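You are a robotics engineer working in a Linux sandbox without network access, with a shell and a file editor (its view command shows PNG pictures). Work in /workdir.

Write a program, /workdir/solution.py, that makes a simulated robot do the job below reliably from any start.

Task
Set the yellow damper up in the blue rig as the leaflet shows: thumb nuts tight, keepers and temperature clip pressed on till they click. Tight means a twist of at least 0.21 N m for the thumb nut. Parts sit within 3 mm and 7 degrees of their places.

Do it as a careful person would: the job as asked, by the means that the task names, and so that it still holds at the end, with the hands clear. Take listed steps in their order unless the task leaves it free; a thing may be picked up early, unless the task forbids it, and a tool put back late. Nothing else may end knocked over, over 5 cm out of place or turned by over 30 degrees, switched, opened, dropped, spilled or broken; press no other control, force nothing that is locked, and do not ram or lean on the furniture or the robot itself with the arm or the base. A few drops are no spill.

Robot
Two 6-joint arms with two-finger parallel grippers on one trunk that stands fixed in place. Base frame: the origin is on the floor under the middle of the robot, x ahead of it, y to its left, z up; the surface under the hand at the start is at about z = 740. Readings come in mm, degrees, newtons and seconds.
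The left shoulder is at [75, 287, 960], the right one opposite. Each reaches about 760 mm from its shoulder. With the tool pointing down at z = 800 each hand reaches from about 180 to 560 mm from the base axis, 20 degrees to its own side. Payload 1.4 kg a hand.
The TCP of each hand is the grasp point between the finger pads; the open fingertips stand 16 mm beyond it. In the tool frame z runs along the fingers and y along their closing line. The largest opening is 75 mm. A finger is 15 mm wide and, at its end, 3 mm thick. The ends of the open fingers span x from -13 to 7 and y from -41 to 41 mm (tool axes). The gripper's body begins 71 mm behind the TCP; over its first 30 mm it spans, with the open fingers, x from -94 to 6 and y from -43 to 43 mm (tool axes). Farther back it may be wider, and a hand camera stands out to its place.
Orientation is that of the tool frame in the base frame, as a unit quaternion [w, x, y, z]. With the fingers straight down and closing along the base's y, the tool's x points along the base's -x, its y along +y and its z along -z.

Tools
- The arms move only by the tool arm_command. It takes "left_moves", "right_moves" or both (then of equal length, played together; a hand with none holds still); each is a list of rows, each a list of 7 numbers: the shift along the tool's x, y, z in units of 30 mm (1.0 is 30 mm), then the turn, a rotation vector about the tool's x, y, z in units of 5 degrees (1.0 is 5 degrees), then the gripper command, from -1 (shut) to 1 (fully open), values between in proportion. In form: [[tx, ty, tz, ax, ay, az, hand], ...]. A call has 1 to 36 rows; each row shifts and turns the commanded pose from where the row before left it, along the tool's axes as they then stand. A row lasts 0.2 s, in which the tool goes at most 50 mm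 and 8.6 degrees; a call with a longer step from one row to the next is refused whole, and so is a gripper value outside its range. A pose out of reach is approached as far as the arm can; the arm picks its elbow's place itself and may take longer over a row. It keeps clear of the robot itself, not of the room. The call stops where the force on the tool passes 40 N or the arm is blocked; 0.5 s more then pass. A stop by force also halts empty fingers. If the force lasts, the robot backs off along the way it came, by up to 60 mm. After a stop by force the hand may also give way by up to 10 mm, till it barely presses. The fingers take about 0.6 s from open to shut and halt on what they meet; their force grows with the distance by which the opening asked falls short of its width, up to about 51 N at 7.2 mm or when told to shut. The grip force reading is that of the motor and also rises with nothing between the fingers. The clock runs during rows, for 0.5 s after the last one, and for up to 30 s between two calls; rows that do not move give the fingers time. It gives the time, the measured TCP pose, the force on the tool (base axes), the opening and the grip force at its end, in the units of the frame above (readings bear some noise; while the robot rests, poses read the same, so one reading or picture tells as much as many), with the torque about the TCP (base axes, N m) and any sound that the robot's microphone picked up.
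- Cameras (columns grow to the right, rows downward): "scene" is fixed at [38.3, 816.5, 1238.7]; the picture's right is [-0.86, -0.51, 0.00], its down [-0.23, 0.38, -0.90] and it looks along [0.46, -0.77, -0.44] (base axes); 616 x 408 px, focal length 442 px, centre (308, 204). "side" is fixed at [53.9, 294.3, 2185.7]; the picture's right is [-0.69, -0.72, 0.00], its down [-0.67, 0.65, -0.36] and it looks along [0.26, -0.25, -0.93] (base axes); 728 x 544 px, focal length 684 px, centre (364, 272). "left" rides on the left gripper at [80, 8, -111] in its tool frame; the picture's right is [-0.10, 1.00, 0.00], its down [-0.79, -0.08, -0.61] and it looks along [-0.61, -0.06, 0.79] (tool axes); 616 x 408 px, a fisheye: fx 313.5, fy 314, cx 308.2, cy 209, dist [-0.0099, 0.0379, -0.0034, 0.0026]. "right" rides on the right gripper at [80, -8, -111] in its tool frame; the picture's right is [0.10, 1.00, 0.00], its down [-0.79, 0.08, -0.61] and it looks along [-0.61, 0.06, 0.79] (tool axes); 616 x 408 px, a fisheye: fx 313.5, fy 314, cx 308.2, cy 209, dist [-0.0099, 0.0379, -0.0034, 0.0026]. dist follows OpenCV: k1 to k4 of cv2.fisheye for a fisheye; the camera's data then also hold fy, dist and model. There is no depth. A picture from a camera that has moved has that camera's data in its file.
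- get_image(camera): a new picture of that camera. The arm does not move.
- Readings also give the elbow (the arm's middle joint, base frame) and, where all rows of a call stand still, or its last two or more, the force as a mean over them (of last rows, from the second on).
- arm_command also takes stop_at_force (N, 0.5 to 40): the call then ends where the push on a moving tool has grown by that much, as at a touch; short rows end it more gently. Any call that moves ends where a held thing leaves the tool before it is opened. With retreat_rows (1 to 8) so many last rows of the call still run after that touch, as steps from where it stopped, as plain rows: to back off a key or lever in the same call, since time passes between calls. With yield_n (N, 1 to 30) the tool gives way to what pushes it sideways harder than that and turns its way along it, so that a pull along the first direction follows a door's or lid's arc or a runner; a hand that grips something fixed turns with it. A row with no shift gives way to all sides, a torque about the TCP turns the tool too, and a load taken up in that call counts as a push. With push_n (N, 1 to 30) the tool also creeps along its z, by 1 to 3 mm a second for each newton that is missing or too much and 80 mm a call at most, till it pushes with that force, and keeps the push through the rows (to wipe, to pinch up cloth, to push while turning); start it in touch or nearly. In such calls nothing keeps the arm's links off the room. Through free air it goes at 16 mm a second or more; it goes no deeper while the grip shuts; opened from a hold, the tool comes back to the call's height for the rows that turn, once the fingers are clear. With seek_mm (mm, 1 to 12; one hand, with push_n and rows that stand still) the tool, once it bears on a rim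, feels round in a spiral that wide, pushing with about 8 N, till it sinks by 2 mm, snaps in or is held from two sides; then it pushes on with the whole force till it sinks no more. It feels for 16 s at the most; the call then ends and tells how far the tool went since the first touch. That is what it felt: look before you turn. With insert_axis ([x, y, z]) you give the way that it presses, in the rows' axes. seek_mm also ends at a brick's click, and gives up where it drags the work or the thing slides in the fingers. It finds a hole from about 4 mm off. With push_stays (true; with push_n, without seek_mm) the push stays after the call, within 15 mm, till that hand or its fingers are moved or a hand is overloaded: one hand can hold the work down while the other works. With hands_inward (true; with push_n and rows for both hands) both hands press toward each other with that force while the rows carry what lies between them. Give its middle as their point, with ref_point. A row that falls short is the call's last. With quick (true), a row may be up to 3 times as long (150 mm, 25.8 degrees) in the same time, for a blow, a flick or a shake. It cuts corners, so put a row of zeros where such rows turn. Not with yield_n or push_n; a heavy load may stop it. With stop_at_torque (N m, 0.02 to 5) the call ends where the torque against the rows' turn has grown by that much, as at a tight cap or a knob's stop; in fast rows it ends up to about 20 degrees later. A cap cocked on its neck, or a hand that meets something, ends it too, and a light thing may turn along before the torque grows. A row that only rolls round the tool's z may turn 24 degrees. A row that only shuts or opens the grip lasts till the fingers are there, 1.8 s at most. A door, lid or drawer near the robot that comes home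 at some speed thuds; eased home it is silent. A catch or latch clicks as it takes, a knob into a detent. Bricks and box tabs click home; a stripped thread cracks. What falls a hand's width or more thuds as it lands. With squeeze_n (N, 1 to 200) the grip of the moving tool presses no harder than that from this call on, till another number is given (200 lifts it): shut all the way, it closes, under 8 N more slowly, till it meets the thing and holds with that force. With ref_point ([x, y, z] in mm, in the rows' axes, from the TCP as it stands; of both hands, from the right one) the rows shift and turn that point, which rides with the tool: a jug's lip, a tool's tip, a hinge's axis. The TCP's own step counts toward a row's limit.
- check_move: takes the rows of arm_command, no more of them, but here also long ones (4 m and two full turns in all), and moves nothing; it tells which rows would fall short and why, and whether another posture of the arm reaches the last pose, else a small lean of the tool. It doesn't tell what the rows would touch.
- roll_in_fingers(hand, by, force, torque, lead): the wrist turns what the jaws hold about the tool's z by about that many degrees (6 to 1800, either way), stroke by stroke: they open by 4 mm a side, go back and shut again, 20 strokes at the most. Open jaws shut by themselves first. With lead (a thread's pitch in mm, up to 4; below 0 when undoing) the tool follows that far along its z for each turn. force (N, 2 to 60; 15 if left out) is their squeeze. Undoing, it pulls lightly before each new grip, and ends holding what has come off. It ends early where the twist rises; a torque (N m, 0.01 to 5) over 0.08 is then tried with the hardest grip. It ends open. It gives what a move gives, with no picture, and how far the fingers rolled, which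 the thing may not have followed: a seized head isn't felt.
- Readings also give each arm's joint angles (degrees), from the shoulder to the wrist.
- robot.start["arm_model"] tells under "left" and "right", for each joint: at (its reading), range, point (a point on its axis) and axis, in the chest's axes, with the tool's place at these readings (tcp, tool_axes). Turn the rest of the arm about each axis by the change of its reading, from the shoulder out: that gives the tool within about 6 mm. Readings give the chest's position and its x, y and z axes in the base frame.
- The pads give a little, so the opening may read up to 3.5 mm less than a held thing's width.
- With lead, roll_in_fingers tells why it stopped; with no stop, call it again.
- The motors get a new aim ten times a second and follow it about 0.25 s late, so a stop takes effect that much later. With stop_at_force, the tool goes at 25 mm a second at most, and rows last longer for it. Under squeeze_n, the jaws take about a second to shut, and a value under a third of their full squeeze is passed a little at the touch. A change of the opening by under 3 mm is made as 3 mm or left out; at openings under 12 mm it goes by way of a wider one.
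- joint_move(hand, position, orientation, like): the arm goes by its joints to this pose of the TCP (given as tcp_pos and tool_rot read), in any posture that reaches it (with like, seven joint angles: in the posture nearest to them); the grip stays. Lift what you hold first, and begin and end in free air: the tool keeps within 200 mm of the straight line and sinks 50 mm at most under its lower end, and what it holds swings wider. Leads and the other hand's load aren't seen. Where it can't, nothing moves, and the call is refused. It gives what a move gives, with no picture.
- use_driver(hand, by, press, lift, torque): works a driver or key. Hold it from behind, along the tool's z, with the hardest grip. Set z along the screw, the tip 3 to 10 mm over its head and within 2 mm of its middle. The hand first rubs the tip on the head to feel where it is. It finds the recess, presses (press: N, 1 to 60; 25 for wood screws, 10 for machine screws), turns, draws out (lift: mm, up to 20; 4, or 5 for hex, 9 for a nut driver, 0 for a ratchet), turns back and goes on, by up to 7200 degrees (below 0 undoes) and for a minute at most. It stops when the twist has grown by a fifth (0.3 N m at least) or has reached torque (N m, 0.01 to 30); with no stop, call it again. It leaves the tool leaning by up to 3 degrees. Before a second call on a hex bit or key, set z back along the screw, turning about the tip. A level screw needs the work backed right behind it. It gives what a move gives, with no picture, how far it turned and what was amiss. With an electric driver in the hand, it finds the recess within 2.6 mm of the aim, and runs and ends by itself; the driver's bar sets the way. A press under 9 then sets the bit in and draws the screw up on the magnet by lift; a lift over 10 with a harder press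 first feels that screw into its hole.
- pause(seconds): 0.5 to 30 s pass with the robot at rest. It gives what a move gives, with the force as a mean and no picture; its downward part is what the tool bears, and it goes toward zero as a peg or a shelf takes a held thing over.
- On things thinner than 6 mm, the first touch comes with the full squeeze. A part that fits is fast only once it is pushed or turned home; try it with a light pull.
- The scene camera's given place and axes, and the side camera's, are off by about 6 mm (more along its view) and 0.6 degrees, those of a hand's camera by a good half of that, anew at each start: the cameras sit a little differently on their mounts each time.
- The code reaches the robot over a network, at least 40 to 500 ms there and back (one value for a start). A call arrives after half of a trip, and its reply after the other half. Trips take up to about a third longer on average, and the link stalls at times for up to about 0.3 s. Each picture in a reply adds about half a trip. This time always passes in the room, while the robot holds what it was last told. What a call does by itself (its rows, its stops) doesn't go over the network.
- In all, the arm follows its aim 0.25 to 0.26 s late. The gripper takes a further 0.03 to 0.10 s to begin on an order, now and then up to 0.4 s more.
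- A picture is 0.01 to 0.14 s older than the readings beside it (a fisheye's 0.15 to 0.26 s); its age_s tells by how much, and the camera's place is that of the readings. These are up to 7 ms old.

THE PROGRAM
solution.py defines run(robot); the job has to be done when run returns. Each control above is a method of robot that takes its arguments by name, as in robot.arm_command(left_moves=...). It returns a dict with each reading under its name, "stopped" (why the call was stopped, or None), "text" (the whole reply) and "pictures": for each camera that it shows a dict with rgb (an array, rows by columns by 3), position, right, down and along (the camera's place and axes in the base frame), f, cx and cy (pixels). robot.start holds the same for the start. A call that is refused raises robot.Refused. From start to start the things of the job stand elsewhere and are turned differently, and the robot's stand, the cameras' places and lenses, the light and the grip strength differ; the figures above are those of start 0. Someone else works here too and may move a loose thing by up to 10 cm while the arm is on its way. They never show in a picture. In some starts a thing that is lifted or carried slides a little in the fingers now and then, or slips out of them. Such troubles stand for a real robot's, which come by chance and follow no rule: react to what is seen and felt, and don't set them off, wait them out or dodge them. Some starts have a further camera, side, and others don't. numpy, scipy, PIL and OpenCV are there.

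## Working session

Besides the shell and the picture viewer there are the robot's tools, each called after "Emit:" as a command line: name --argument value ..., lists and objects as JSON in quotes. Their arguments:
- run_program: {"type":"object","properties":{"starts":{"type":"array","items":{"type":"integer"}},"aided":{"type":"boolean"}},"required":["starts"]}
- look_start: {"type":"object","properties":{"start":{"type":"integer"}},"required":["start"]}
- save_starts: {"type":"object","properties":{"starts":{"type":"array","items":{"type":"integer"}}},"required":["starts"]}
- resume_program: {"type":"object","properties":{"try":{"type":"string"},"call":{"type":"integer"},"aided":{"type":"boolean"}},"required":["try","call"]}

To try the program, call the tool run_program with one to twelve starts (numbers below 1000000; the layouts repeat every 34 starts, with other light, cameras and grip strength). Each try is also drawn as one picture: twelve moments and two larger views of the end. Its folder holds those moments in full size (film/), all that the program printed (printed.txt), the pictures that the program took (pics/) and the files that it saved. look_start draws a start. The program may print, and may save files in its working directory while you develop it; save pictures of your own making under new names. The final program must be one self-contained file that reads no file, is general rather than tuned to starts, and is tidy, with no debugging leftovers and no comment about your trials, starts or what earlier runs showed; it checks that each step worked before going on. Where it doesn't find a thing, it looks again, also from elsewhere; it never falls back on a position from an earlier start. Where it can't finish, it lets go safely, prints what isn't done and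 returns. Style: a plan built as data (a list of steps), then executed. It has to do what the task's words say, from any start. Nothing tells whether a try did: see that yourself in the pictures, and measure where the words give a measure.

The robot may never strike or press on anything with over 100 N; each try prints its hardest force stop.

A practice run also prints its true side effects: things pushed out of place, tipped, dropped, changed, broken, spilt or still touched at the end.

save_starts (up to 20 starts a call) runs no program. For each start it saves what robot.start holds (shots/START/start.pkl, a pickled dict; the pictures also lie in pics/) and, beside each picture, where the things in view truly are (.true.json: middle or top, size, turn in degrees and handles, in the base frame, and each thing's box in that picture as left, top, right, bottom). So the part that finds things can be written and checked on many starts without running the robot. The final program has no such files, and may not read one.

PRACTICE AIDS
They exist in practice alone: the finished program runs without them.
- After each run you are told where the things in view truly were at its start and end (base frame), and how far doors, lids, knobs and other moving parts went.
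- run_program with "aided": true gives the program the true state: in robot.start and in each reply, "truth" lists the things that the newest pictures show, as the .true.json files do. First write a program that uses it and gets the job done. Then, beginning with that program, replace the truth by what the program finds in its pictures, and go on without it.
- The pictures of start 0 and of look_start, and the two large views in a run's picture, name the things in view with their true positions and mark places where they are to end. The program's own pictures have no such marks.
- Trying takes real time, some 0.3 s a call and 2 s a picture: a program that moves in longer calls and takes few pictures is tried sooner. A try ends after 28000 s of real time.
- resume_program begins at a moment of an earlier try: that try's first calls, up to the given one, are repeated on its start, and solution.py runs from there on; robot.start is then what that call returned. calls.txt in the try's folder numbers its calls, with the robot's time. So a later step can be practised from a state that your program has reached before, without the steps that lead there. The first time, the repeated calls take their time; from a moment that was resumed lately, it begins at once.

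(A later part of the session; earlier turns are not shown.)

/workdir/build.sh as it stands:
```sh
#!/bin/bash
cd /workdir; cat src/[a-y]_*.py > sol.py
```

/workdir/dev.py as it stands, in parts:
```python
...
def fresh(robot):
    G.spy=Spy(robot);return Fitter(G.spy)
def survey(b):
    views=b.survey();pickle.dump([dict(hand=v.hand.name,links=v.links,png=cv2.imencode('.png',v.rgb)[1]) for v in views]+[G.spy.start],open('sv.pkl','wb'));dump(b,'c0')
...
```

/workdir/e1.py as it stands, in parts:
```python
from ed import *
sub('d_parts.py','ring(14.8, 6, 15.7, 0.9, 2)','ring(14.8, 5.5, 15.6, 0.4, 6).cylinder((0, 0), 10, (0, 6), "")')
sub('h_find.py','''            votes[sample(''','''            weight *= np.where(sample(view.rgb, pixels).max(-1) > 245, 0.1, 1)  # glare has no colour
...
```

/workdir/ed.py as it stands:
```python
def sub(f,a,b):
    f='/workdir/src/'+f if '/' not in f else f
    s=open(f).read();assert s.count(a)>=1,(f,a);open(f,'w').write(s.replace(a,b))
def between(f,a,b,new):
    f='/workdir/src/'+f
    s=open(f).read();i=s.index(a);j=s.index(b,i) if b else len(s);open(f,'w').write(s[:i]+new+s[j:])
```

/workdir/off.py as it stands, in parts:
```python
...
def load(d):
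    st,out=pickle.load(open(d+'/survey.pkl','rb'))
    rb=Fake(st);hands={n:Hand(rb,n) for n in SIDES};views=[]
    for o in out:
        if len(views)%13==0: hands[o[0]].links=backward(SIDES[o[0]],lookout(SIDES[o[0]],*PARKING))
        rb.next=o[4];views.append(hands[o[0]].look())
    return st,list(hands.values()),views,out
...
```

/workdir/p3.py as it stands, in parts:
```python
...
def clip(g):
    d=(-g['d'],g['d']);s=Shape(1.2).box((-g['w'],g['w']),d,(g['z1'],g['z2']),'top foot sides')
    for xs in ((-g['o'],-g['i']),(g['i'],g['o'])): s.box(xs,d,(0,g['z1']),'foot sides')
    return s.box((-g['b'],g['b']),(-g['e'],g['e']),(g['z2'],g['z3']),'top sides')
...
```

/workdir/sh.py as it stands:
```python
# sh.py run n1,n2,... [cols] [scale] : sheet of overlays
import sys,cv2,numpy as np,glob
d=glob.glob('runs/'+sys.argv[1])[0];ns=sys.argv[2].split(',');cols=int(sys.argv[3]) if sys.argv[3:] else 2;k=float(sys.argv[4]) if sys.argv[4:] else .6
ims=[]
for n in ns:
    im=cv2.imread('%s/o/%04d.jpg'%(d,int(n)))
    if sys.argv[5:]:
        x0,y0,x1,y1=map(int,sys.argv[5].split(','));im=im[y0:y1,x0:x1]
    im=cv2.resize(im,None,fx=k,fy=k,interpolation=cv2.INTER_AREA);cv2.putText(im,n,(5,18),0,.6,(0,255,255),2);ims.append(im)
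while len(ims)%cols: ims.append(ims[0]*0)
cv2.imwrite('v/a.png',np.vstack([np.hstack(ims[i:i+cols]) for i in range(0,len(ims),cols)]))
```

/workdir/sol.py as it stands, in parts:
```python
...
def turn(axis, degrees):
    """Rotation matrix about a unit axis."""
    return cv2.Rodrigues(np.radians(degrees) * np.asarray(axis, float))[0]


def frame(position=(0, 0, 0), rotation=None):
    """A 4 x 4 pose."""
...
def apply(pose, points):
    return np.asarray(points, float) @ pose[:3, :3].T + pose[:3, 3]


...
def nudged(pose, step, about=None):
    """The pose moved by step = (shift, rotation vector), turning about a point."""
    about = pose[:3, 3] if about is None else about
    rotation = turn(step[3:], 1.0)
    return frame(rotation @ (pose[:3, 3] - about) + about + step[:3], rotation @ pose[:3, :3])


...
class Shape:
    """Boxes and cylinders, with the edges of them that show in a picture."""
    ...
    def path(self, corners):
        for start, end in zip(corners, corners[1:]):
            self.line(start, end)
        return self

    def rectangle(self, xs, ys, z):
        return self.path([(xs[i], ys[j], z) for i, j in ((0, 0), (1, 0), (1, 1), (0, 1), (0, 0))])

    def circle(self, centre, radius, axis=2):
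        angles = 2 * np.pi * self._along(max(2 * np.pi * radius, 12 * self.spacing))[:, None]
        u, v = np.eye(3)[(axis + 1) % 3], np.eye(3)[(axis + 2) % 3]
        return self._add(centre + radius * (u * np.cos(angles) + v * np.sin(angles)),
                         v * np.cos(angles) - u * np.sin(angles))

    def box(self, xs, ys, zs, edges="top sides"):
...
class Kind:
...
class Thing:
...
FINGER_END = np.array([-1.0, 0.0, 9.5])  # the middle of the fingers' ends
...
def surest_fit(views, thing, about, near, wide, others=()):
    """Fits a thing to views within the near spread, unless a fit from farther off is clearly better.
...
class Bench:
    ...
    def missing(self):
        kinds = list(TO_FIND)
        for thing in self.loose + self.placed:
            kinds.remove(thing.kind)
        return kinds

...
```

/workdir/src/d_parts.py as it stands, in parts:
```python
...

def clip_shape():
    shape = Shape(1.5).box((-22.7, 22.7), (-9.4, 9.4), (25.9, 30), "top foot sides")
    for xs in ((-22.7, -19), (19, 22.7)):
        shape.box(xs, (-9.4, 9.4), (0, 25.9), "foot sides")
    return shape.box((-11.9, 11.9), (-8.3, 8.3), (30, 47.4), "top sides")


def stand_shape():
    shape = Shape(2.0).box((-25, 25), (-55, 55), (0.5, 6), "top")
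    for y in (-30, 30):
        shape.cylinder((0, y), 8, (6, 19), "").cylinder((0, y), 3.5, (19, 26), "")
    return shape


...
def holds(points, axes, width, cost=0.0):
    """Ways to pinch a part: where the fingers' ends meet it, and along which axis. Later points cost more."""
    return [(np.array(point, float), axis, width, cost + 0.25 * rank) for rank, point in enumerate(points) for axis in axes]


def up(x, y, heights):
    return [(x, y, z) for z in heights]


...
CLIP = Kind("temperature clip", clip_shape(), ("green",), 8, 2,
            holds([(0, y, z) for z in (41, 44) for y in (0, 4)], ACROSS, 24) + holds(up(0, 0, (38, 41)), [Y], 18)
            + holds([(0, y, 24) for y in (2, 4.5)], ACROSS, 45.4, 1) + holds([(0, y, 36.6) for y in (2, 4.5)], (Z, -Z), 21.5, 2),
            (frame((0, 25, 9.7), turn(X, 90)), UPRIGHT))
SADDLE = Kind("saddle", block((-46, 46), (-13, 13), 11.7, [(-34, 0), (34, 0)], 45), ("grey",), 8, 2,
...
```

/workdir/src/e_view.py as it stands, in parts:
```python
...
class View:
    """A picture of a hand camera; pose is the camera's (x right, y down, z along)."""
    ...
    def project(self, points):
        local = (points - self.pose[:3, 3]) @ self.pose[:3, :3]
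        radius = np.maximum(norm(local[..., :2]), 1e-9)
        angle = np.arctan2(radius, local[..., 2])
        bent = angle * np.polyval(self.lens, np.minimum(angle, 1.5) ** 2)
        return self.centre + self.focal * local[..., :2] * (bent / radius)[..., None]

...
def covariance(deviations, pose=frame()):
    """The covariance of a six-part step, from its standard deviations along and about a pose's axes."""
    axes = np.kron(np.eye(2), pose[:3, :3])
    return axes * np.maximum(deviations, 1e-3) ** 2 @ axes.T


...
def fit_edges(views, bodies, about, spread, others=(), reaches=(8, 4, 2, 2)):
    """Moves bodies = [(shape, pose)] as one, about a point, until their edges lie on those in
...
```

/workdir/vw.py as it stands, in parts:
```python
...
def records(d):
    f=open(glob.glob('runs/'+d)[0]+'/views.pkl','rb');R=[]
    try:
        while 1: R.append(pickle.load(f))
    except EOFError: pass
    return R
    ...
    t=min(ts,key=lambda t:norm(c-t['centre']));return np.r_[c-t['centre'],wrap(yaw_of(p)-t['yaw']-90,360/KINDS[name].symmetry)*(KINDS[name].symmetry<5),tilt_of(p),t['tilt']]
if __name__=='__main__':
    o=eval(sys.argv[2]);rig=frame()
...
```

View /workdir/runs/037_start0/film.png

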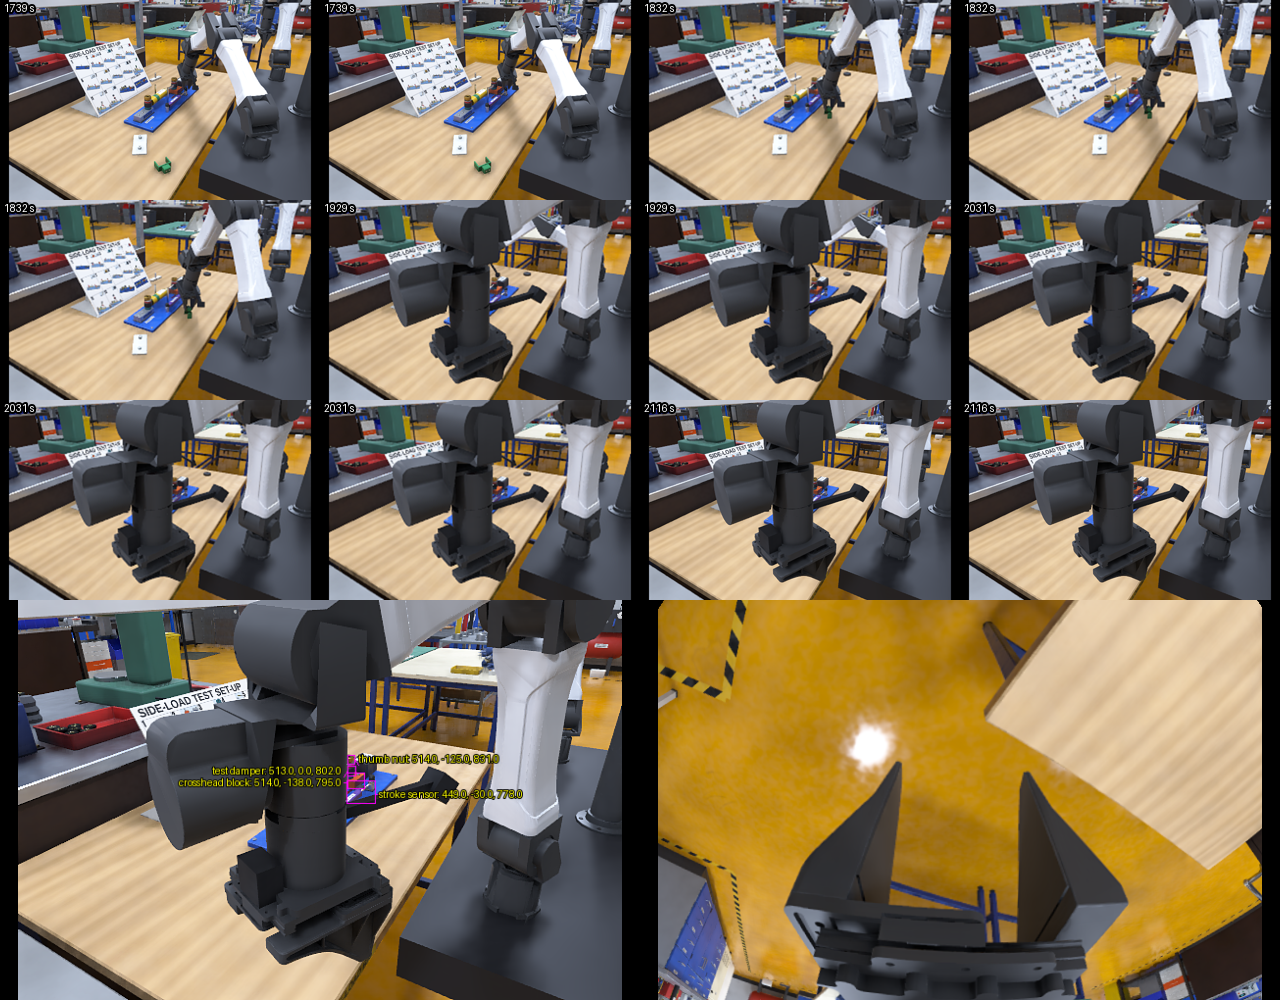

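```bash
cd /workdir; cat runs/037_start0/log.txt | cut -c1-200
```

```text
[982 1741] == temperature clip on the green band left 45.59 45.40 False 0.00 pitch -0.00 at [ 0.  2. 24.] [-197.26  377.8     9.7 ]
[986 1753] pick look step [ 1.11  0.06  0.18 -0.   -0.   -0.39] sup 0.59 n 302
[990 1760] shut 45.00 45.40 [ 0.82  0.5  -0.12 -0.08 -0.05  0.79]
[995 1768] held step [-0.11 -0.46 -0.15 -0.78 -0.3  -0.33] sup 0.58 n 217
[1000 1776] dip [ 0.5  -0.34  0.  ] [ 4.08  0.15 -0.26 -0.07] -> [-1.33  0.86 -0.03] [-3.6  2.6  2.7]
[1003 1781] == temperature clip on the green band left 28.98 24.00 False 0.00 pitch 52.50 at [ 0.  4. 44.] [-154.79   56.65    9.7 ]
[1007 1790] pick look step [ 0.7   0.2  -1.14 -0.   -0.   -0.22] sup 0.61 n 267
[1010 1795] shut 23.00 24.00 [ 0.48  0.19  0.94 -0.11 -0.14 -0.28]
[1015 1805] held step [-0.56 -0.45 -0.13 -1.01  0.95  0.1 ] sup 0.61 n 95
[1020 1814] dip [-0.26 -0.05  0.  ] [2.7  0.06 0.04 0.06] -> [0.53 1.74 1.03] [-2.5  1.7  3.3]
[1023 1818] == temperature clip on the green band left 6.47 18.00 True 0.00 pitch 22.50 at [ 0.  0. 38.] [-154.22   58.35    0.  ]
[1027 1826] pick look step [ 1.39  2.06 -0.33 -0.    0.    0.64] sup 0.45 n 293
[1031 1833] shut 19.20 18.00 [ 0.9   0.77  1.19  0.04 -0.31 -0.14]
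[1036 1841] held step [-0.99  0.11  2.23 -0.12  5.85  0.01] sup 0.50 n 169
[1036 1841] SETBACK it has slid too far in the fingers
[1042 1851] held step [ 0.07 -0.08  0.04  0.28  0.35  0.02] sup 0.63 n 168
[1047 1860] dip [ 0.49 -0.49  0.  ] [ 3.92 -0.37 -0.23 -0.09] -> [ 1.52 -1.69  3.04] [-2.1  2.1  8.5]
[1050 1864] == temperature clip on the green band left 9.38 24.00 True 0.00 pitch 30.00 at [ 0.  0. 44.] [-152.61   56.58    0.  ]
[1054 1872] pick look step [ 1.55 -1.75  0.47  0.    0.    0.24] sup 0.68 n 302
[1057 1877] shut 23.00 24.00 [-0.69  0.61 -0.98  0.28  0.16  0.04]
[1062 1888] held step [-0.22  0.32  0.03  0.85  0.21  0.01] sup 0.67 n 242
[1062 1888] rig step [ 0.17  0.04 -0.03 -0.03 -0.03  0.02] sup 0.74 n 238
[1062 1888] base step [-0.68 -0.47  0.    0.   -0.   -0.56] sup 0.80 n 149
[1065 1891] held step [-0.28  0.25 -0.    0.63  0.19  0.15] sup 0.68 n 242
[1065 1891] rig step [ 0.51 -0.21  0.34 -0.1  -0.12  0.04] sup 0.75 n 209
[1065 1891] base step [-0.31 -0.   -0.    0.   -0.   -0.2 ] sup 0.80 n 131
[1068 1896] dip [-0.2   0.23  0.  ] [ 3.21 -0.23  0.11  0.06] -> [-1.26  0.93 -6.53] [-1.5  0.8  0.8]
[1069 1897] down [ 0.57  0.12  1.64 -0.33  0.17  0.09] [ 3.9 -1.4  0.8]
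[1070 1900] push 18  [ 0.17  0.32  1.16 -0.29  0.21  0.01] [-2.4  0.8  0.7]
[1071 1903] push 26 snap [ 0.08  0.57  0.2  -0.24  0.17 -0.06] [-0.2 -1.6  3.8]
[1076 1909] rig step [ 0.52 -0.17  0.12 -0.23 -0.12  0.07] sup 0.72 n 202
[1076 1909] after step [0.3  0.04 0.3  0.2  0.13 0.25] sup 0.66 n 231
[1076 1909] STEP 14 ok cpu 11.13 []
[1076 1909] checkpoint c15
[1076 1909] == saddle on its posts right 18.38 9.60 True 0.00 pitch 52.50 at [ 0.  0. 30.] [ 208.02 -258.29   -0.  ]
[1082 1930] pick look step [ 0.51  0.17 -0.84 -0.    0.    0.43] sup 0.62 n 315
[1090 1943] shut 9.00 9.60 [ 0.88 -0.25  0.39  0.08 -0.42 -0.09]
[1095 1953] held step [ 0.1   0.87  0.15  0.61 -0.41  0.01] sup 0.56 n 277
[1095 1953] rig step [ 0.21 -0.12 -0.49 -0.05 -0.04 -0.05] sup 0.67 n 129
[1100 1958] held step [ 0.13  0.88  0.14  0.48 -0.43  0.  ] sup 0.55 n 277
[1100 1958] rig step [ 0.23  0.05  0.22 -0.06 -0.   -0.08] sup 0.70 n 132
[1109 1973] dip [0.42 0.4  0.  ] [ 3.26  1.12 -0.09  0.22] -> [ -0.76  -1.2  -11.55] [1.1 0.3 1. ]
[1110 1974] down [ 0.29 -0.89  0.5   0.54  0.46 -0.27] [6.1 0.8 0.7]
[1115 1980] rig step [ 0.63  0.03  0.1   0.03 -0.07 -0.17] sup 0.64 n 65
[1115 1980] after step [ 0.24  0.61 -0.22  0.29  0.05 -0.52] sup 0.56 n 260
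[1115 1980] STEP 15 ok cpu 3.38 [([515.0, 5.0, 842.0], -91.0, 0, [820.0, 865.0])]
[1115 1980] checkpoint c16
[1115 1980] == first weight on the saddle right 5.38 50 True 0.00 pitch 30.00 at [-0.   0.  12.5] [  45.34 -309.25    0.  ]
[1119 1987] pick look step [ 0.07 -0.35 -1.05  0.    0.    0.  ] sup 0.68 n 240
[1126 1999] shut 47.80 50 [ 0.16  0.13 -0.22  0.62 -0.33  0.12]
[1131 2007] held step [ 0.29  0.11  0.51 -0.34  0.65 -0.  ] sup 0.66 n 169
[1131 2007] rig step [ 0.15  0.16  0.3  -0.03 -0.13  0.  ] sup 0.70 n 344
[1131 2007] base step [-0.14 -0.75 -0.    0.    0.   -0.44] sup 0.54 n 303
[1136 2013] held step [ 0.26  0.09  0.55 -0.4   0.68 -0.  ] sup 0.67 n 169
[1136 2013] rig step [ 0.02  0.2  -0.3  -0.05  0.   -0.03] sup 0.70 n 314
[1136 2013] base step [-0.07  0.06 -0.   -0.    0.   -0.01] sup 0.53 n 283
[1154 2043] dip [-0.97 -0.41  0.  ] [ 4.93 -0.24 -0.28  0.09] -> [-2.28 -1.24 -6.81] [ 1.2  1.  -0.7]
[1155 2046] down [ 0.09  1.27  1.46 -0.12 -0.07  0.06] [ 0.2 -0.8  0. ]
[1160 2051] rig step [ 0.24  0.48 -0.39 -0.01 -0.02 -0.07] sup 0.65 n 351
[1160 2051] after step [ 0.17  1.   -0.1  -0.11  0.13 -0.  ] sup 0.55 n 173
[1160 2051] STEP 16 ok cpu 1.01 [([515.0, 6.0, 839.0], 106.0, 0, [832.0, 846.0]), ([468.0, -519.0, 747.0], 161.0, 0, [740.0, 754.0])]
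[1160 2051] checkpoint c17
[1160 2051] == second weight on the saddle right 4.93 50 True 0.00 pitch 30.00 at [ 0.   0.  12.5] [ -47.95 -497.14    0.  ]
[1164 2060] pick look step [ 1.01 -0.11 -0.54 -0.    0.   -0.  ] sup 0.68 n 240
[1170 2070] shut 48.50 50 [ 0.17 -0.91 -0.03 -0.13 -0.13 -0.06]
[1175 2080] held step [ 0.75  0.31  1.04 -0.56  0.95  0.02] sup 0.65 n 172
[1175 2080] rig step [ 0.4   0.17  0.09 -0.12 -0.22 -0.05] sup 0.71 n 315
[1175 2080] base step [ 0.1   0.44  0.   -0.    0.    0.67] sup 0.58 n 164
[1180 2086] held step [ 0.66  0.33  1.13 -0.53  0.91 -0.01] sup 0.65 n 172
[1180 2086] rig step [-0.14  0.19 -0.25 -0.03  0.03 -0.02] sup 0.70 n 311
[1180 2086] base step [-0.19  0.1  -0.   -0.   -0.    0.29] sup 0.57 n 160
[1189 2100] dip [-0.08 -0.31  0.  ] [ 3.76 -0.13  0.15 -0.31] -> [-0.87 -0.67 -8.51] [-2.7 -1.2 -0.9]
[1190 2102] down [-0.33 -0.07  1.16  0.15 -0.17  0.14] [3.8 3.4 0.5]
[1195 2107] rig step [-0.04  0.48 -0.31 -0.04  0.03 -0.02] sup 0.68 n 314
[1195 2107] after step [ 0.08 -0.2  -0.12  0.09 -0.09  0.  ] sup 0.57 n 149
[1195 2107] STEP 17 ok cpu 1.00 [([515.0, 6.0, 839.0], 106.0, 0, [832.0, 846.0]), ([515.0, 5.0, 853.0], -139.0, 0, [846.0, 860.0])]
[1195 2107] checkpoint c18
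```

```bash
cd /workdir; python sh.py 037_start0 1027,1036,1042,1054,1062,1076 3 1 400,250,860,700
```

```text
(no output)
```

View /workdir/v/a.png

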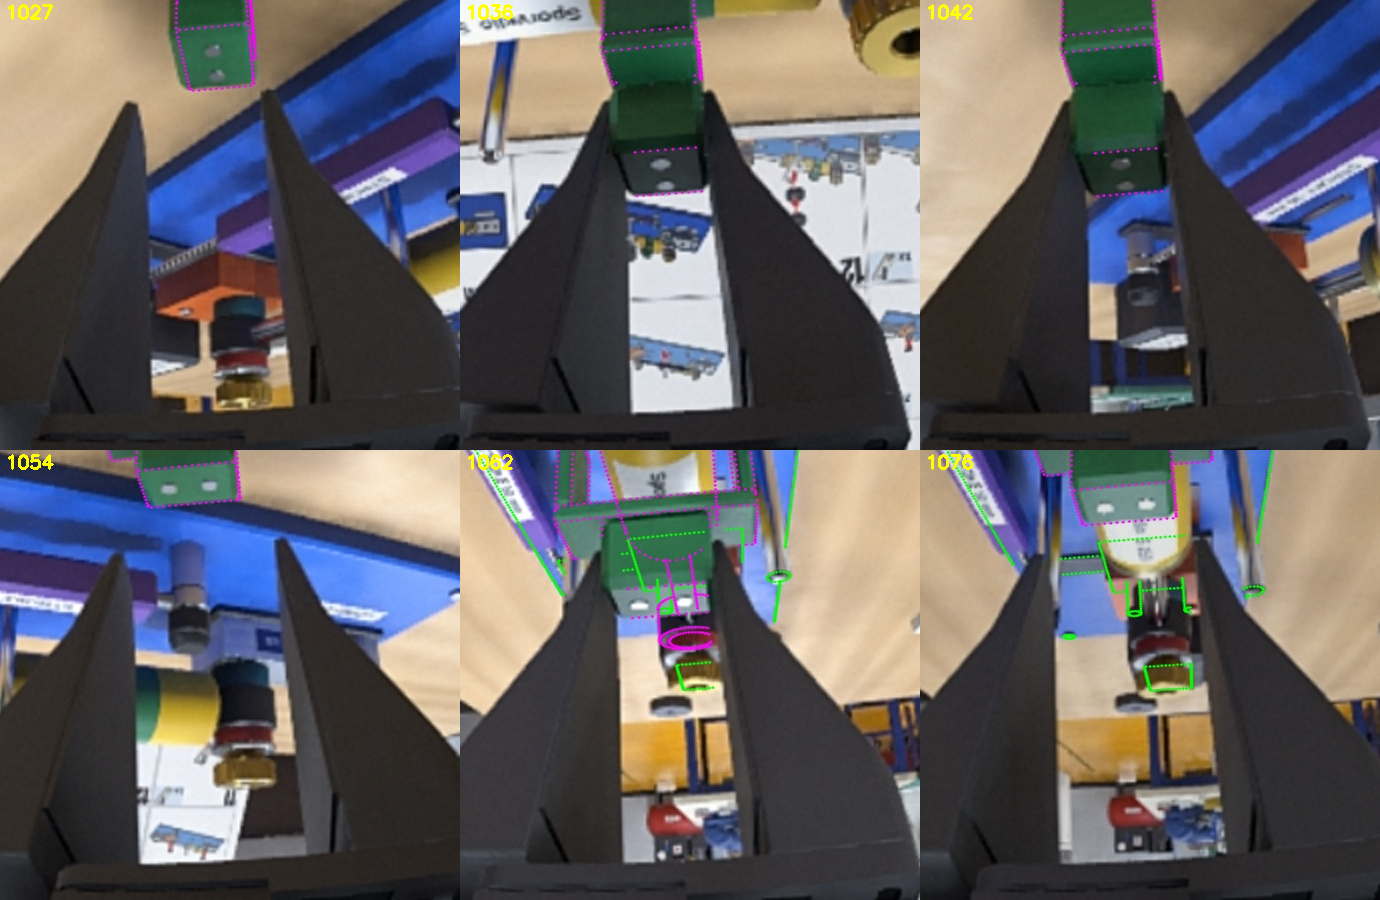

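```bash
cd /workdir; cat vw.py; cat > cz.py <<'E'
from dev import *
def views_of(d):
    f=open('runs/'+d+'/views.pkl','rb');R=[]
    try:
        while 1: R.append(pickle.load(f))
    except EOFError: pass
    return R
def mk(r):
    v=View.__new__(View);v.rgb=cv2.imdecode(r['png'],1);v.free=cv2.imdecode(r['free'],0);v.pose=r['pose'];v.focal=r['focal'];v.centre=r['centre'];v.lens=r['lens'];v.labels=None;return v
if __name__=='__main__':
    ims=[]
    for r in views_of('037_start0')+views_of('036_start0'):
        if r['bodies'][0][0]=='temperature clip' and len(ims)<12:
            v=mk(r);c=v.project(apply(r['bodies'][0][1],(0,0,24))).astype(int)
            x0,y0=np.clip(c-(85,85),0,(616-170,408-170))
            im=cv2.resize(v.rgb[y0:y0+170,x0:x0+170,::-1],None,fx=2.2,fy=2.2,interpolation=cv2.INTER_CUBIC)
            im=(255*(im/255.)**.7).astype(np.uint8)
            cv2.putText(im,str(r['n']),(5,18),0,.6,(0,255,255),2);ims.append(im)
    cv2.imwrite('v/a.png',np.vstack([np.hstack(ims[i:i+4]) for i in range(0,12,4)]))
E
python cz.py
```

```text
from off import *
KINDS={k.name:k for k in vars(sol).values() if isinstance(k,Kind)}
TRUE={'load cell':'load cell','crosshead':'crosshead block','damper':'test damper','spacer':'eye spacer','bush':'eye bush','washer':'eye washer','weight':'load weight','sensor':'stroke sensor','saddle':'load saddle','thumb nut':'thumb nut','keeper':'sensor keeper'}
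MID={'load cell':(0,31,35.5),'crosshead':(0,-12.5,35.5),'damper':(0,0,18),'spacer':(0,0,6),'bush':(0,0,13.5),'washer':(0,0,1.5),'weight':(0,0,7),'sensor':(0,0,8),'saddle':(0,0,22.5),'thumb nut':(0,0,8),'keeper':(0,0,7.5)}
class H: pass
def records(d):
    f=open(glob.glob('runs/'+d)[0]+'/views.pkl','rb');R=[]
    try:
        while 1: R.append(pickle.load(f))
    except EOFError: pass
    return R
def view(r):
    v=View.__new__(View);v.rgb=cv2.imdecode(r['png'],1);v.free=cv2.imdecode(r['free'],0)
    for k in('pose','focal','centre','lens'): setattr(v,k,r[k])
    v.hand=H();v.hand.wood=r['wood'];v.labels=None;v.links=None;v.tool=r['tool'];v.n=r['n'];return v
def err(name,p,T,o):
    c=apply(p,MID[name])+(*o,740);ts=[t for t in T if t['name']==TRUE[name]]
    if not ts: return None
    t=min(ts,key=lambda t:norm(c-t['centre']));return np.r_[c-t['centre'],wrap(yaw_of(p)-t['yaw']-90,360/KINDS[name].symmetry)*(KINDS[name].symmetry<5),tilt_of(p),t['tilt']]
if __name__=='__main__':
    o=eval(sys.argv[2]);rig=frame()
    for r in records(sys.argv[1]):
        name,p=r['bodies'][0]
        if r['tag']=='rig': rig=p;continue
        if r['tag'] in('held','base'): p=inverse(rig)@p
        if name in MID and r['truth']: print(r['n'],r['tag'],name,err(name,p,r['truth'],o),'sup %.2f'%r['support'],'eye',(r['pose'][:3,3]-p[:3,3]).round())
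```

View /workdir/v/a.png

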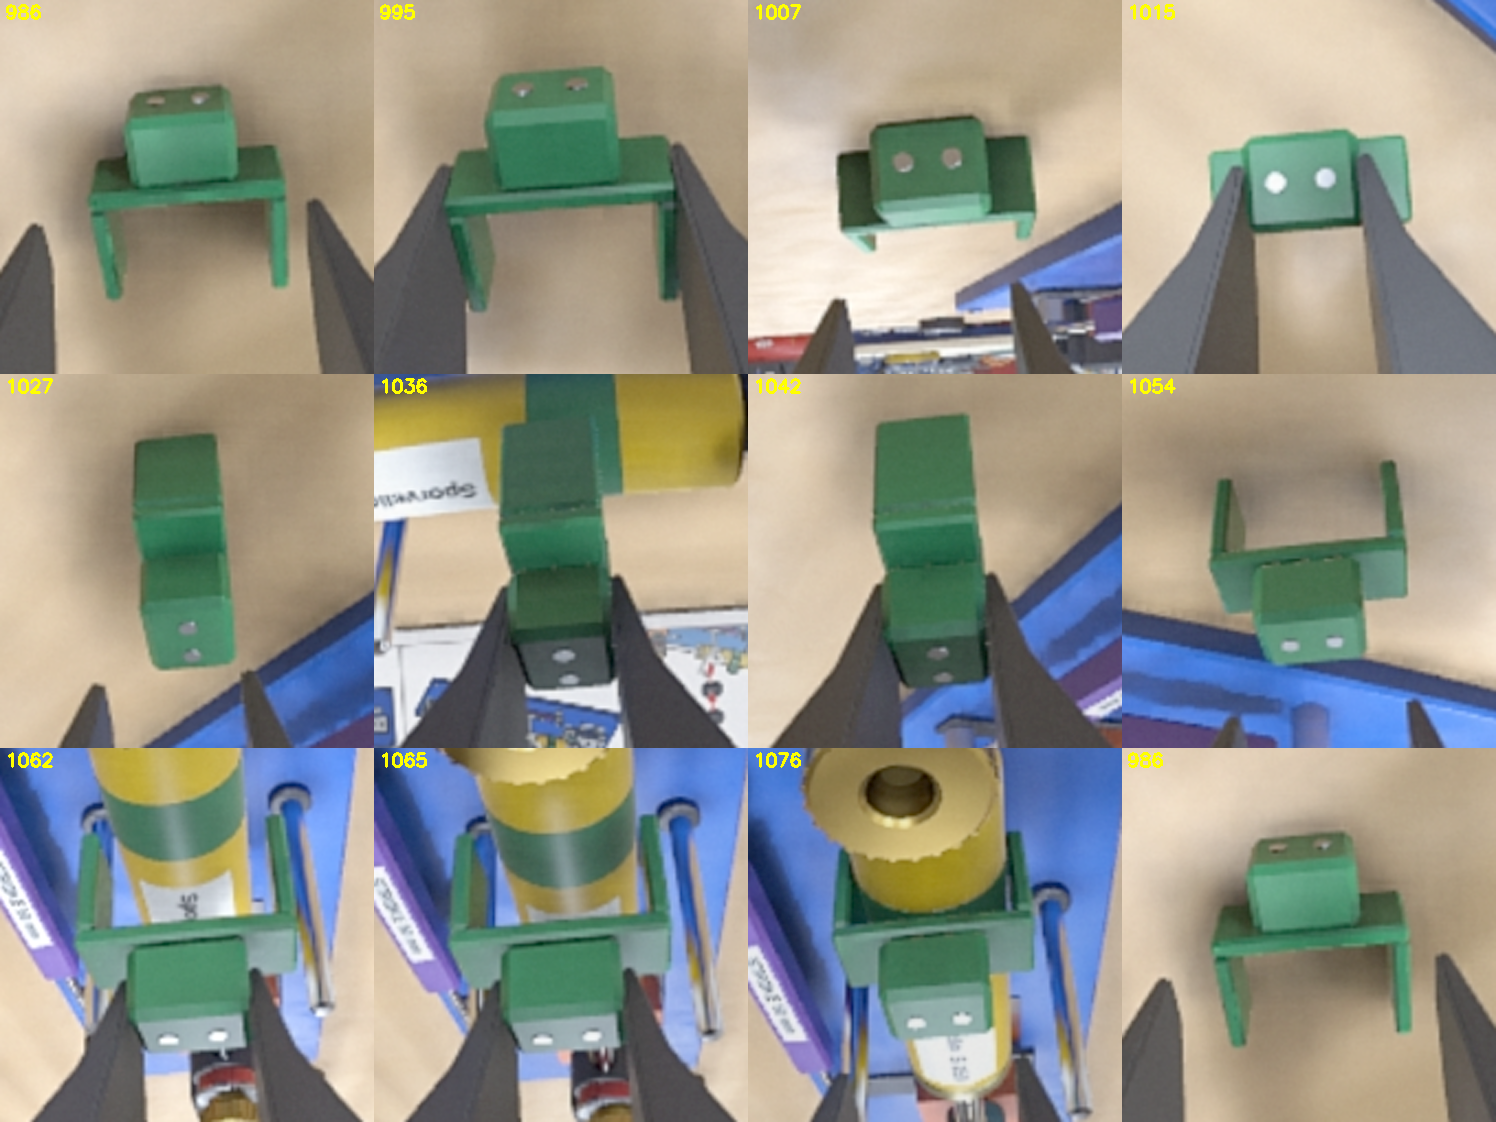

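```bash
cd /workdir; cat ba.py | head -50; cat > cz2.py <<'E'
from cz import *
import off
def shape(g):
    s = Shape(1.5).box((-g['ux'], g['ux']), (-g['uy'], g['uy']), (g['z0'], g['z1']), "top foot sides")
    for xs in ((-g['ux'], -g['ix']), (g['ix'], g['ux'])):
        s.box(xs, (-g['uy'], g['uy']), (g['zb'], g['z0']), "foot sides")
    s.box((-g['tx'], g['tx']), (-g['ty'], g['ty']), (g['z1']+1, g['z2']), "sides")
    s.rectangle((-g['rx'], g['rx']), (-g['ry'], g['ry']), g['z3'])
    s.spacing=.8
    for x in (-g['dx'],g['dx']): s.circle((x,0,g['dz']),g['dr'])
    return s
g=dict(ux=22.7,uy=9.6,z0=25.9,z1=30,ix=19,zb=0,tx=11.6,ty=9.4,z2=46,rx=10.8,ry=8.5,z3=47.5,dx=5,dz=48.5,dr=1.9)
R=[r for r in views_of('037_start0')+views_of('036_start0') if r['bodies'][0][0]=='temperature clip']
V=[mk(r) for r in R];P=[r['bodies'][0][1] for r in R]
def refit(s,wide):
    out=[]
    for i,(v,r) in enumerate(zip(V,R)):
        t=Thing(Kind('c',s,(),1),P[i]);held=r['tag']=='held'
        if held:
            ab=apply(r['tool'],FINGER_END);n,w=covariance((0.8, 0.5, 0.8, 0.5, 1.5, 0.5), r['tool']), covariance((4, 0.5, 4, 1, 8, 1), r['tool'])
        else: ab=P[i][:3,3];n,w=covariance((.8,.8,.3,0,0,1)),covariance((5,5,.3,0,0,4))
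        f=surest_fit([v],t,ab,n,w) if wide else fit_edges([v],[t.body],ab,n,(),(3,2))
        if wide: P[i]=nudged(P[i],f.step,ab);print(r['n'],r['tag'],f.step,round(f.support,2))
        out.append(f.support)
    return np.mean(out)
print(refit(shape(g),1))
for d in (.5,.3,.2):
    best=refit(shape(g),0)
    for k in g:
        for s in (d,-d):
            while 1:
                h=dict(g);h[k]+=s;x=refit(shape(h),0)
                if x>best+.0005: g,best=h,x
                else: break
    print(best,{k:round(x,1) for k,x in g.items()})
    refit(shape(g),1)
E
OMP_NUM_THREADS=1 timeout 560 python cz2.py
```

```text
from sol import *
def edges_world(S,pose,v):
    P,T=S.edges(apply(inverse(pose),v.pose[:3,3]));return apply(pose,P),T@pose[:3,:3].T
def bundle(views,build,G,pose,free,cam_spread,reaches,gs=3.0,cons=None,others=(),verbose=True):
    """refines G (dict) and each view's pose"""
    G=dict(G);G0=dict(G)
    for reach in reaches:
        S=build(G);Sd=[]
        for k in free:
            for e in (1e-3,-1e-3):
                s=build({**G,k:G[k]+e})
                if len(s.points)==len(S.points) and [len(o[0]) for o in s.outlines]==[len(o[0]) for o in S.outlines]: break
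            Sd.append((s,e))
        H=np.eye(len(free))/gs**2;b=-np.array([G[k]-G0[k] for k in free])/gs**2;store=[];sup=[]
        for v in views:
            P,T=edges_world(S,pose,v);eye=v.pose[:3,3];back=inverse(pose)
            keep=v.sees(P);keep&=~S.hides(apply(back,eye),apply(back,P))
            if keep.sum()<10: store.append(None);continue
            g,con=v.edge_profiles(P[keep],T[keep],reach)
            off,st=nearest_edges(con,np.zeros(keep.sum()),max(reach/2,.8))
            w=st/(1+(off/max(reach/2,.8))**2)**2
            cols=[]
            for s,e in Sd:
                Pd=edges_world(s,pose,v)[0]
                cols.append((((Pd-P)[keep]/e)*g).sum(1) if len(Pd)==len(P) else np.zeros(keep.sum()))
            A=np.array(cols).T
            c=P[keep].mean(0)
            B=np.c_[g,np.radians(np.cross(P[keep]-c,g))]
            Hb=(B.T*w)@B+np.diag(1/np.array(cam_spread,float)**2);Hab=(A.T*w)@B;bb=(B.T*w)@off
            H+=(A.T*w)@A-Hab@np.linalg.solve(Hb,Hab.T);b+=(A.T*w)@off-Hab@np.linalg.solve(Hb,bb)
            store.append((Hb,Hab,bb,c));sup.append(np.mean(st/(1+off**4)))
        for co,val in cons or []:
            a=np.array([co.get(k,0) for k in free],float);H+=1e4*np.outer(a,a);b+=1e4*a*(val-sum(c*G[k] for k,c in co.items()))
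        dx=np.linalg.solve(H,b)
        for k,d in zip(free,dx): G[k]+=d
        for v,s in zip(views,store):
            if s: v.pose=inverse(nudged(frame(),np.linalg.solve(s[0],s[2]-s[1].T@dx),s[3]))@v.pose
    sd=np.sqrt(np.diag(np.linalg.inv(H)))
    if verbose: print('support',np.mean(sup).round(3),' '.join('%s=%.2f(%.2f)'%(k,G[k],s) for k,s in zip(free,sd)))
    return G
986 pick look [ 0.06  0.   -0.06 -0.   -0.    0.17] 0.55
995 held [-0.05 -0.38 -0.47 -0.41 -0.19  0.01] 0.51
1007 pick look [ 0.02 -0.04 -0.23 -0.   -0.   -0.13] 0.55
1015 held [ 0.05  0.11 -0.    0.08 -0.23  0.08] 0.62
1027 pick look [-0.01 -0.27  0.11  0.   -0.    0.1 ] 0.58
1036 held [-0.18 -0.06 -0.14 -0.03 -1.99 -0.07] 0.54
1042 held [ 0.25 -0.5  -0.08 -0.69 -0.14 -0.  ] 0.57
1054 pick look [ 0.06  0.05 -0.04 -0.    0.    0.14] 0.62
1062 held [ 0.02 -0.22 -0.17  0.2   0.06 -0.04] 0.65
1065 held [ 0.01 -0.18 -0.15  0.15  0.05  0.05] 0.65
1076 after [ 0.01  0.06 -0.08  0.    0.    0.34] 0.55
986 pick look [ 0.04  0.   -0.04 -0.   -0.   -0.17] 0.56
994 held [ 0.03  0.24 -0.35  0.36 -0.01  0.01] 0.56
1005 pick look [0.01 0.04 0.01 0.   0.   0.32] 0.6
1039 pick look [0.01 0.03 0.02 0.   0.   0.35] 0.56
1075 pick look [-0.02  0.22 -0.09 -0.    0.    0.19] 0.55
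1084 held [ 0.23  0.07  0.07 -0.08  0.05 -0.1 ] 0.44
1094 pick look [-1.91  1.56 -0.3  -0.   -0.    0.2 ] 0.56
1102 held [-0.24 -0.17 -0.07  0.05 -2.43 -0.17] 0.59
1108 held [ 0.16 -0.48 -0.06 -0.55 -0.19 -0.03] 0.59
1119 pick look [-0.01  0.01 -0.   -0.    0.    0.11] 0.62
1128 held [-0.02 -0.33 -0.24  0.14  0.03  0.21] 0.65
1131 held [ 0.01 -0.23 -0.16  0.12  0.05  0.04] 0.65
0.5789844921772194
0.6103489483009562 {'ux': 22.7, 'uy': 9.6, 'z0': 25.9, 'z1': 30.5, 'ix': 19, 'zb': 0.5, 'tx': 12.1, 'ty': 9.4, 'z2': 46, 'rx': 11.8, 'ry': 8.0, 'z3': 47.5, 'dx': 5, 'dz': 48.0, 'dr': 1.9}
986 pick look [ 0.1  -0.07 -0.07 -0.   -0.   -0.19] 0.58
995 held [ 0.13 -0.19 -0.16  0.04 -0.02 -0.14] 0.6
1007 pick look [ 0.19 -0.54  0.06  0.    0.    0.28] 0.61
1015 held [-0.19 -0.07  0.14  0.36 -0.45  0.09] 0.66
1027 pick look [-0.12  0.1   0.07  0.   -0.    0.03] 0.56
1036 held [ 0.41 -0.04  0.01  0.06  0.57 -0.08] 0.54
1042 held [ 0.09 -0.2  -0.35 -0.54 -0.28  0.  ] 0.63
1054 pick look [ 0.11  0.01 -0.04  0.    0.   -0.1 ] 0.65
1062 held [-0.03  0.08  0.04 -0.11 -0.05 -0.02] 0.68
1065 held [-0.01  0.01 -0.01 -0.06 -0.03  0.08] 0.67
1076 after [-0.   -0.23 -0.05  0.    0.   -0.08] 0.62
986 pick look [ 0.12 -0.08 -0.04 -0.   -0.    0.12] 0.59
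994 held [ 0.03  0.2  -0.15 -0.25 -0.06  0.04] 0.67
1005 pick look [ 0.05 -0.2  -0.    0.    0.   -0.43] 0.58
1039 pick look [-0.04  0.96  0.01 -0.    0.   -0.18] 0.52
1075 pick look [-0.04  0.16 -0.12  0.    0.    0.11] 0.6
1084 held [-0.23  0.01  0.17  0.21 -0.31  0.01] 0.5
1094 pick look [-0.38  0.34  0.03  0.   -0.    0.05] 0.57
1102 held [ 0.54 -0.06 -0.01  0.09  0.68 -0.09] 0.58
1108 held [ 0.05 -0.2  -0.25 -0.55 -0.42 -0.03] 0.64
1119 pick look [ 0.04  0.02 -0.01 -0.    0.    0.02] 0.64
1128 held [-0.02  0.07  0.03 -0.31 -0.01  0.16] 0.67
1131 held [ 0.   -0.05 -0.06  0.09 -0.01  0.12] 0.69
0.6169972600112432 {'ux': 22.7, 'uy': 9.6, 'z0': 26.2, 'z1': 30.5, 'ix': 19, 'zb': 0.5, 'tx': 11.8, 'ty': 9.4, 'z2': 46, 'rx': 11.8, 'ry': 8.0, 'z3': 47.5, 'dx': 5, 'dz': 48.3, 'dr': 1.9}
986 pick look [ 0.12 -0.08  0.01 -0.   -0.   -0.06] 0.59
995 held [ 0.09 -0.12  0.03 -0.03 -0.   -0.13] 0.59
1007 pick look [ 0.1  -0.24 -0.04  0.    0.    0.02] 0.61
1015 held [-0.01 -0.03  0.11  0.11 -0.16  0.09] 0.69
1027 pick look [-0.15  0.14  0.07  0.   -0.    0.01] 0.57
1036 held [ 0.22 -0.02 -0.2   0.01  0.33 -0.03] 0.54
1042 held [ 0.09 -0.22 -0.16 -0.09 -0.08 -0.  ] 0.63
1054 pick look [-0.14 -0.05 -0.06  0.   -0.   -0.04] 0.67
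1062 held [ 0.02  0.11 -0.12 -0.06  0.   -0.02] 0.68
1065 held [ 0.01  0.06 -0.14  0.04 -0.    0.04] 0.68
1076 after [ 0.01  0.14 -0.07  0.    0.    0.05] 0.63
986 pick look [ 0.1  -0.06  0.01 -0.   -0.   -0.06] 0.6
994 held [-0.05  0.15  0.05  0.18 -0.01 -0.08] 0.68
1005 pick look [ 0.01  0.2   0.07 -0.   -0.    0.04] 0.58
1039 pick look [0.01 0.21 0.01 0.   0.   0.09] 0.52
1075 pick look [ 0.01  0.14 -0.02  0.    0.   -0.04] 0.61
1084 held [ 0.02 -0.09  0.17  0.04 -0.07 -0.04] 0.51
1094 pick look [-0.24  0.24  0.04  0.   -0.    0.01] 0.58
1102 held [ 0.19 -0.03 -0.25  0.04  0.33 -0.03] 0.57
1108 held [ 0.07 -0.17 -0.11 -0.08 -0.1  -0.  ] 0.64
1119 pick look [-0.15 -0.06 -0.04 -0.   -0.   -0.03] 0.66
1128 held [ 0.02  0.1  -0.11  0.24 -0.02  0.1 ] 0.68
1131 held [ 0.01  0.06 -0.13  0.15 -0.    0.07] 0.69
0.6196433397818228 {'ux': 22.7, 'uy': 9.6, 'z0': 26.2, 'z1': 30.5, 'ix': 19, 'zb': 0.7, 'tx': 11.8, 'ty': 9.6, 'z2': 46, 'rx': 11.6, 'ry': 8.2, 'z3': 47.5, 'dx': 5, 'dz': 48.3, 'dr': 1.9}
986 pick look [-0.   -0.01 -0.   -0.   -0.   -0.05] 0.59
995 held [ 0.01  0.04  0.07 -0.14 -0.03 -0.02] 0.59
1007 pick look [ 0.07 -0.23 -0.07 -0.   -0.   -0.01] 0.59
1015 held [ 0.03  0.02 -0.01 -0.08  0.05  0.09] 0.68
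1027 pick look [-0.02 -0.    0.07  0.   -0.   -0.01] 0.59
1036 held [ 0.17 -0.01 -0.09 -0.01 -0.14  0.03] 0.55
1042 held [ 0.09 -0.13 -0.05 -0.2  -0.1   0.04] 0.64
1054 pick look [ 0.02  0.01 -0.01  0.    0.    0.01] 0.66
1062 held [ 0.   -0.01 -0.01  0.16 -0.02 -0.03] 0.68
1065 held [-0.01 -0.04 -0.02  0.17 -0.03  0.04] 0.68
1076 after [ 0.   -0.   -0.02  0.    0.    0.05] 0.63
986 pick look [ 0.02 -0.01 -0.01 -0.   -0.   -0.07] 0.6
994 held [-0.03 -0.01  0.07  0.25 -0.02 -0.02] 0.68
1005 pick look [ 0.02  0.01  0.05 -0.   -0.   -0.01] 0.58
1039 pick look [-0.   -0.01  0.    0.    0.   -0.05] 0.54
1075 pick look [ 0.    0.12 -0.03  0.    0.    0.05] 0.6
1084 held [-0.02 -0.02  0.04 -0.15  0.09 -0.04] 0.5
1094 pick look [-0.09  0.05  0.06  0.   -0.    0.  ] 0.59
1102 held [ 0.16 -0.04 -0.08  0.06 -0.04 -0.01] 0.59
1108 held [ 0.06 -0.1  -0.02 -0.18 -0.1   0.03] 0.65
1119 pick look [ 0.02 -0.02  0.   -0.    0.   -0.02] 0.66
1128 held [ 0.   -0.04 -0.02  0.23 -0.02  0.07] 0.68
1131 held [-0.   -0.05 -0.02  0.18 -0.03  0.06] 0.69
```

```bash
cd /workdir; cat > e.py <<'E'
from ed import *
between('d_parts.py','def clip_shape','def stand_shape','''def clip_shape():
    shape = Shape(1.5).box((-22.7, 22.7), (-9.6, 9.6), (26.2, 30.5), "top foot sides")
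    for xs in ((-22.7, -19), (19, 22.7)):
        shape.box(xs, (-9.6, 9.6), (0.5, 26.2), "foot sides")
    shape.box((-11.8, 11.8), (-9.6, 9.6), (31, 46), "sides").rectangle((-11.6, 11.6), (-8.2, 8.2), 47.5)
    return shape.circle((-5, 0, 48.3), 1.9).circle((5, 0, 48.3), 1.9)


''')
sub('d_parts.py','holds(up(0, 0, (38, 41)), [Y], 18)','holds(up(0, 0, (38, 41)), [Y], 20, 5)')
sub('d_parts.py','frame((0, 25, 9.7), turn(X, 90))','frame((0, 25, 9.8), turn(X, 90))')
E
python e.py; ./build.sh
cat > solution.py <<'E'
import sys; sys.path.insert(0,'/workdir')
from dev import *
def run(robot):
    b=fresh(robot);survey(b);print([k.name for k in b.missing()],time.process_time())
E
```

```text
(no output)
```

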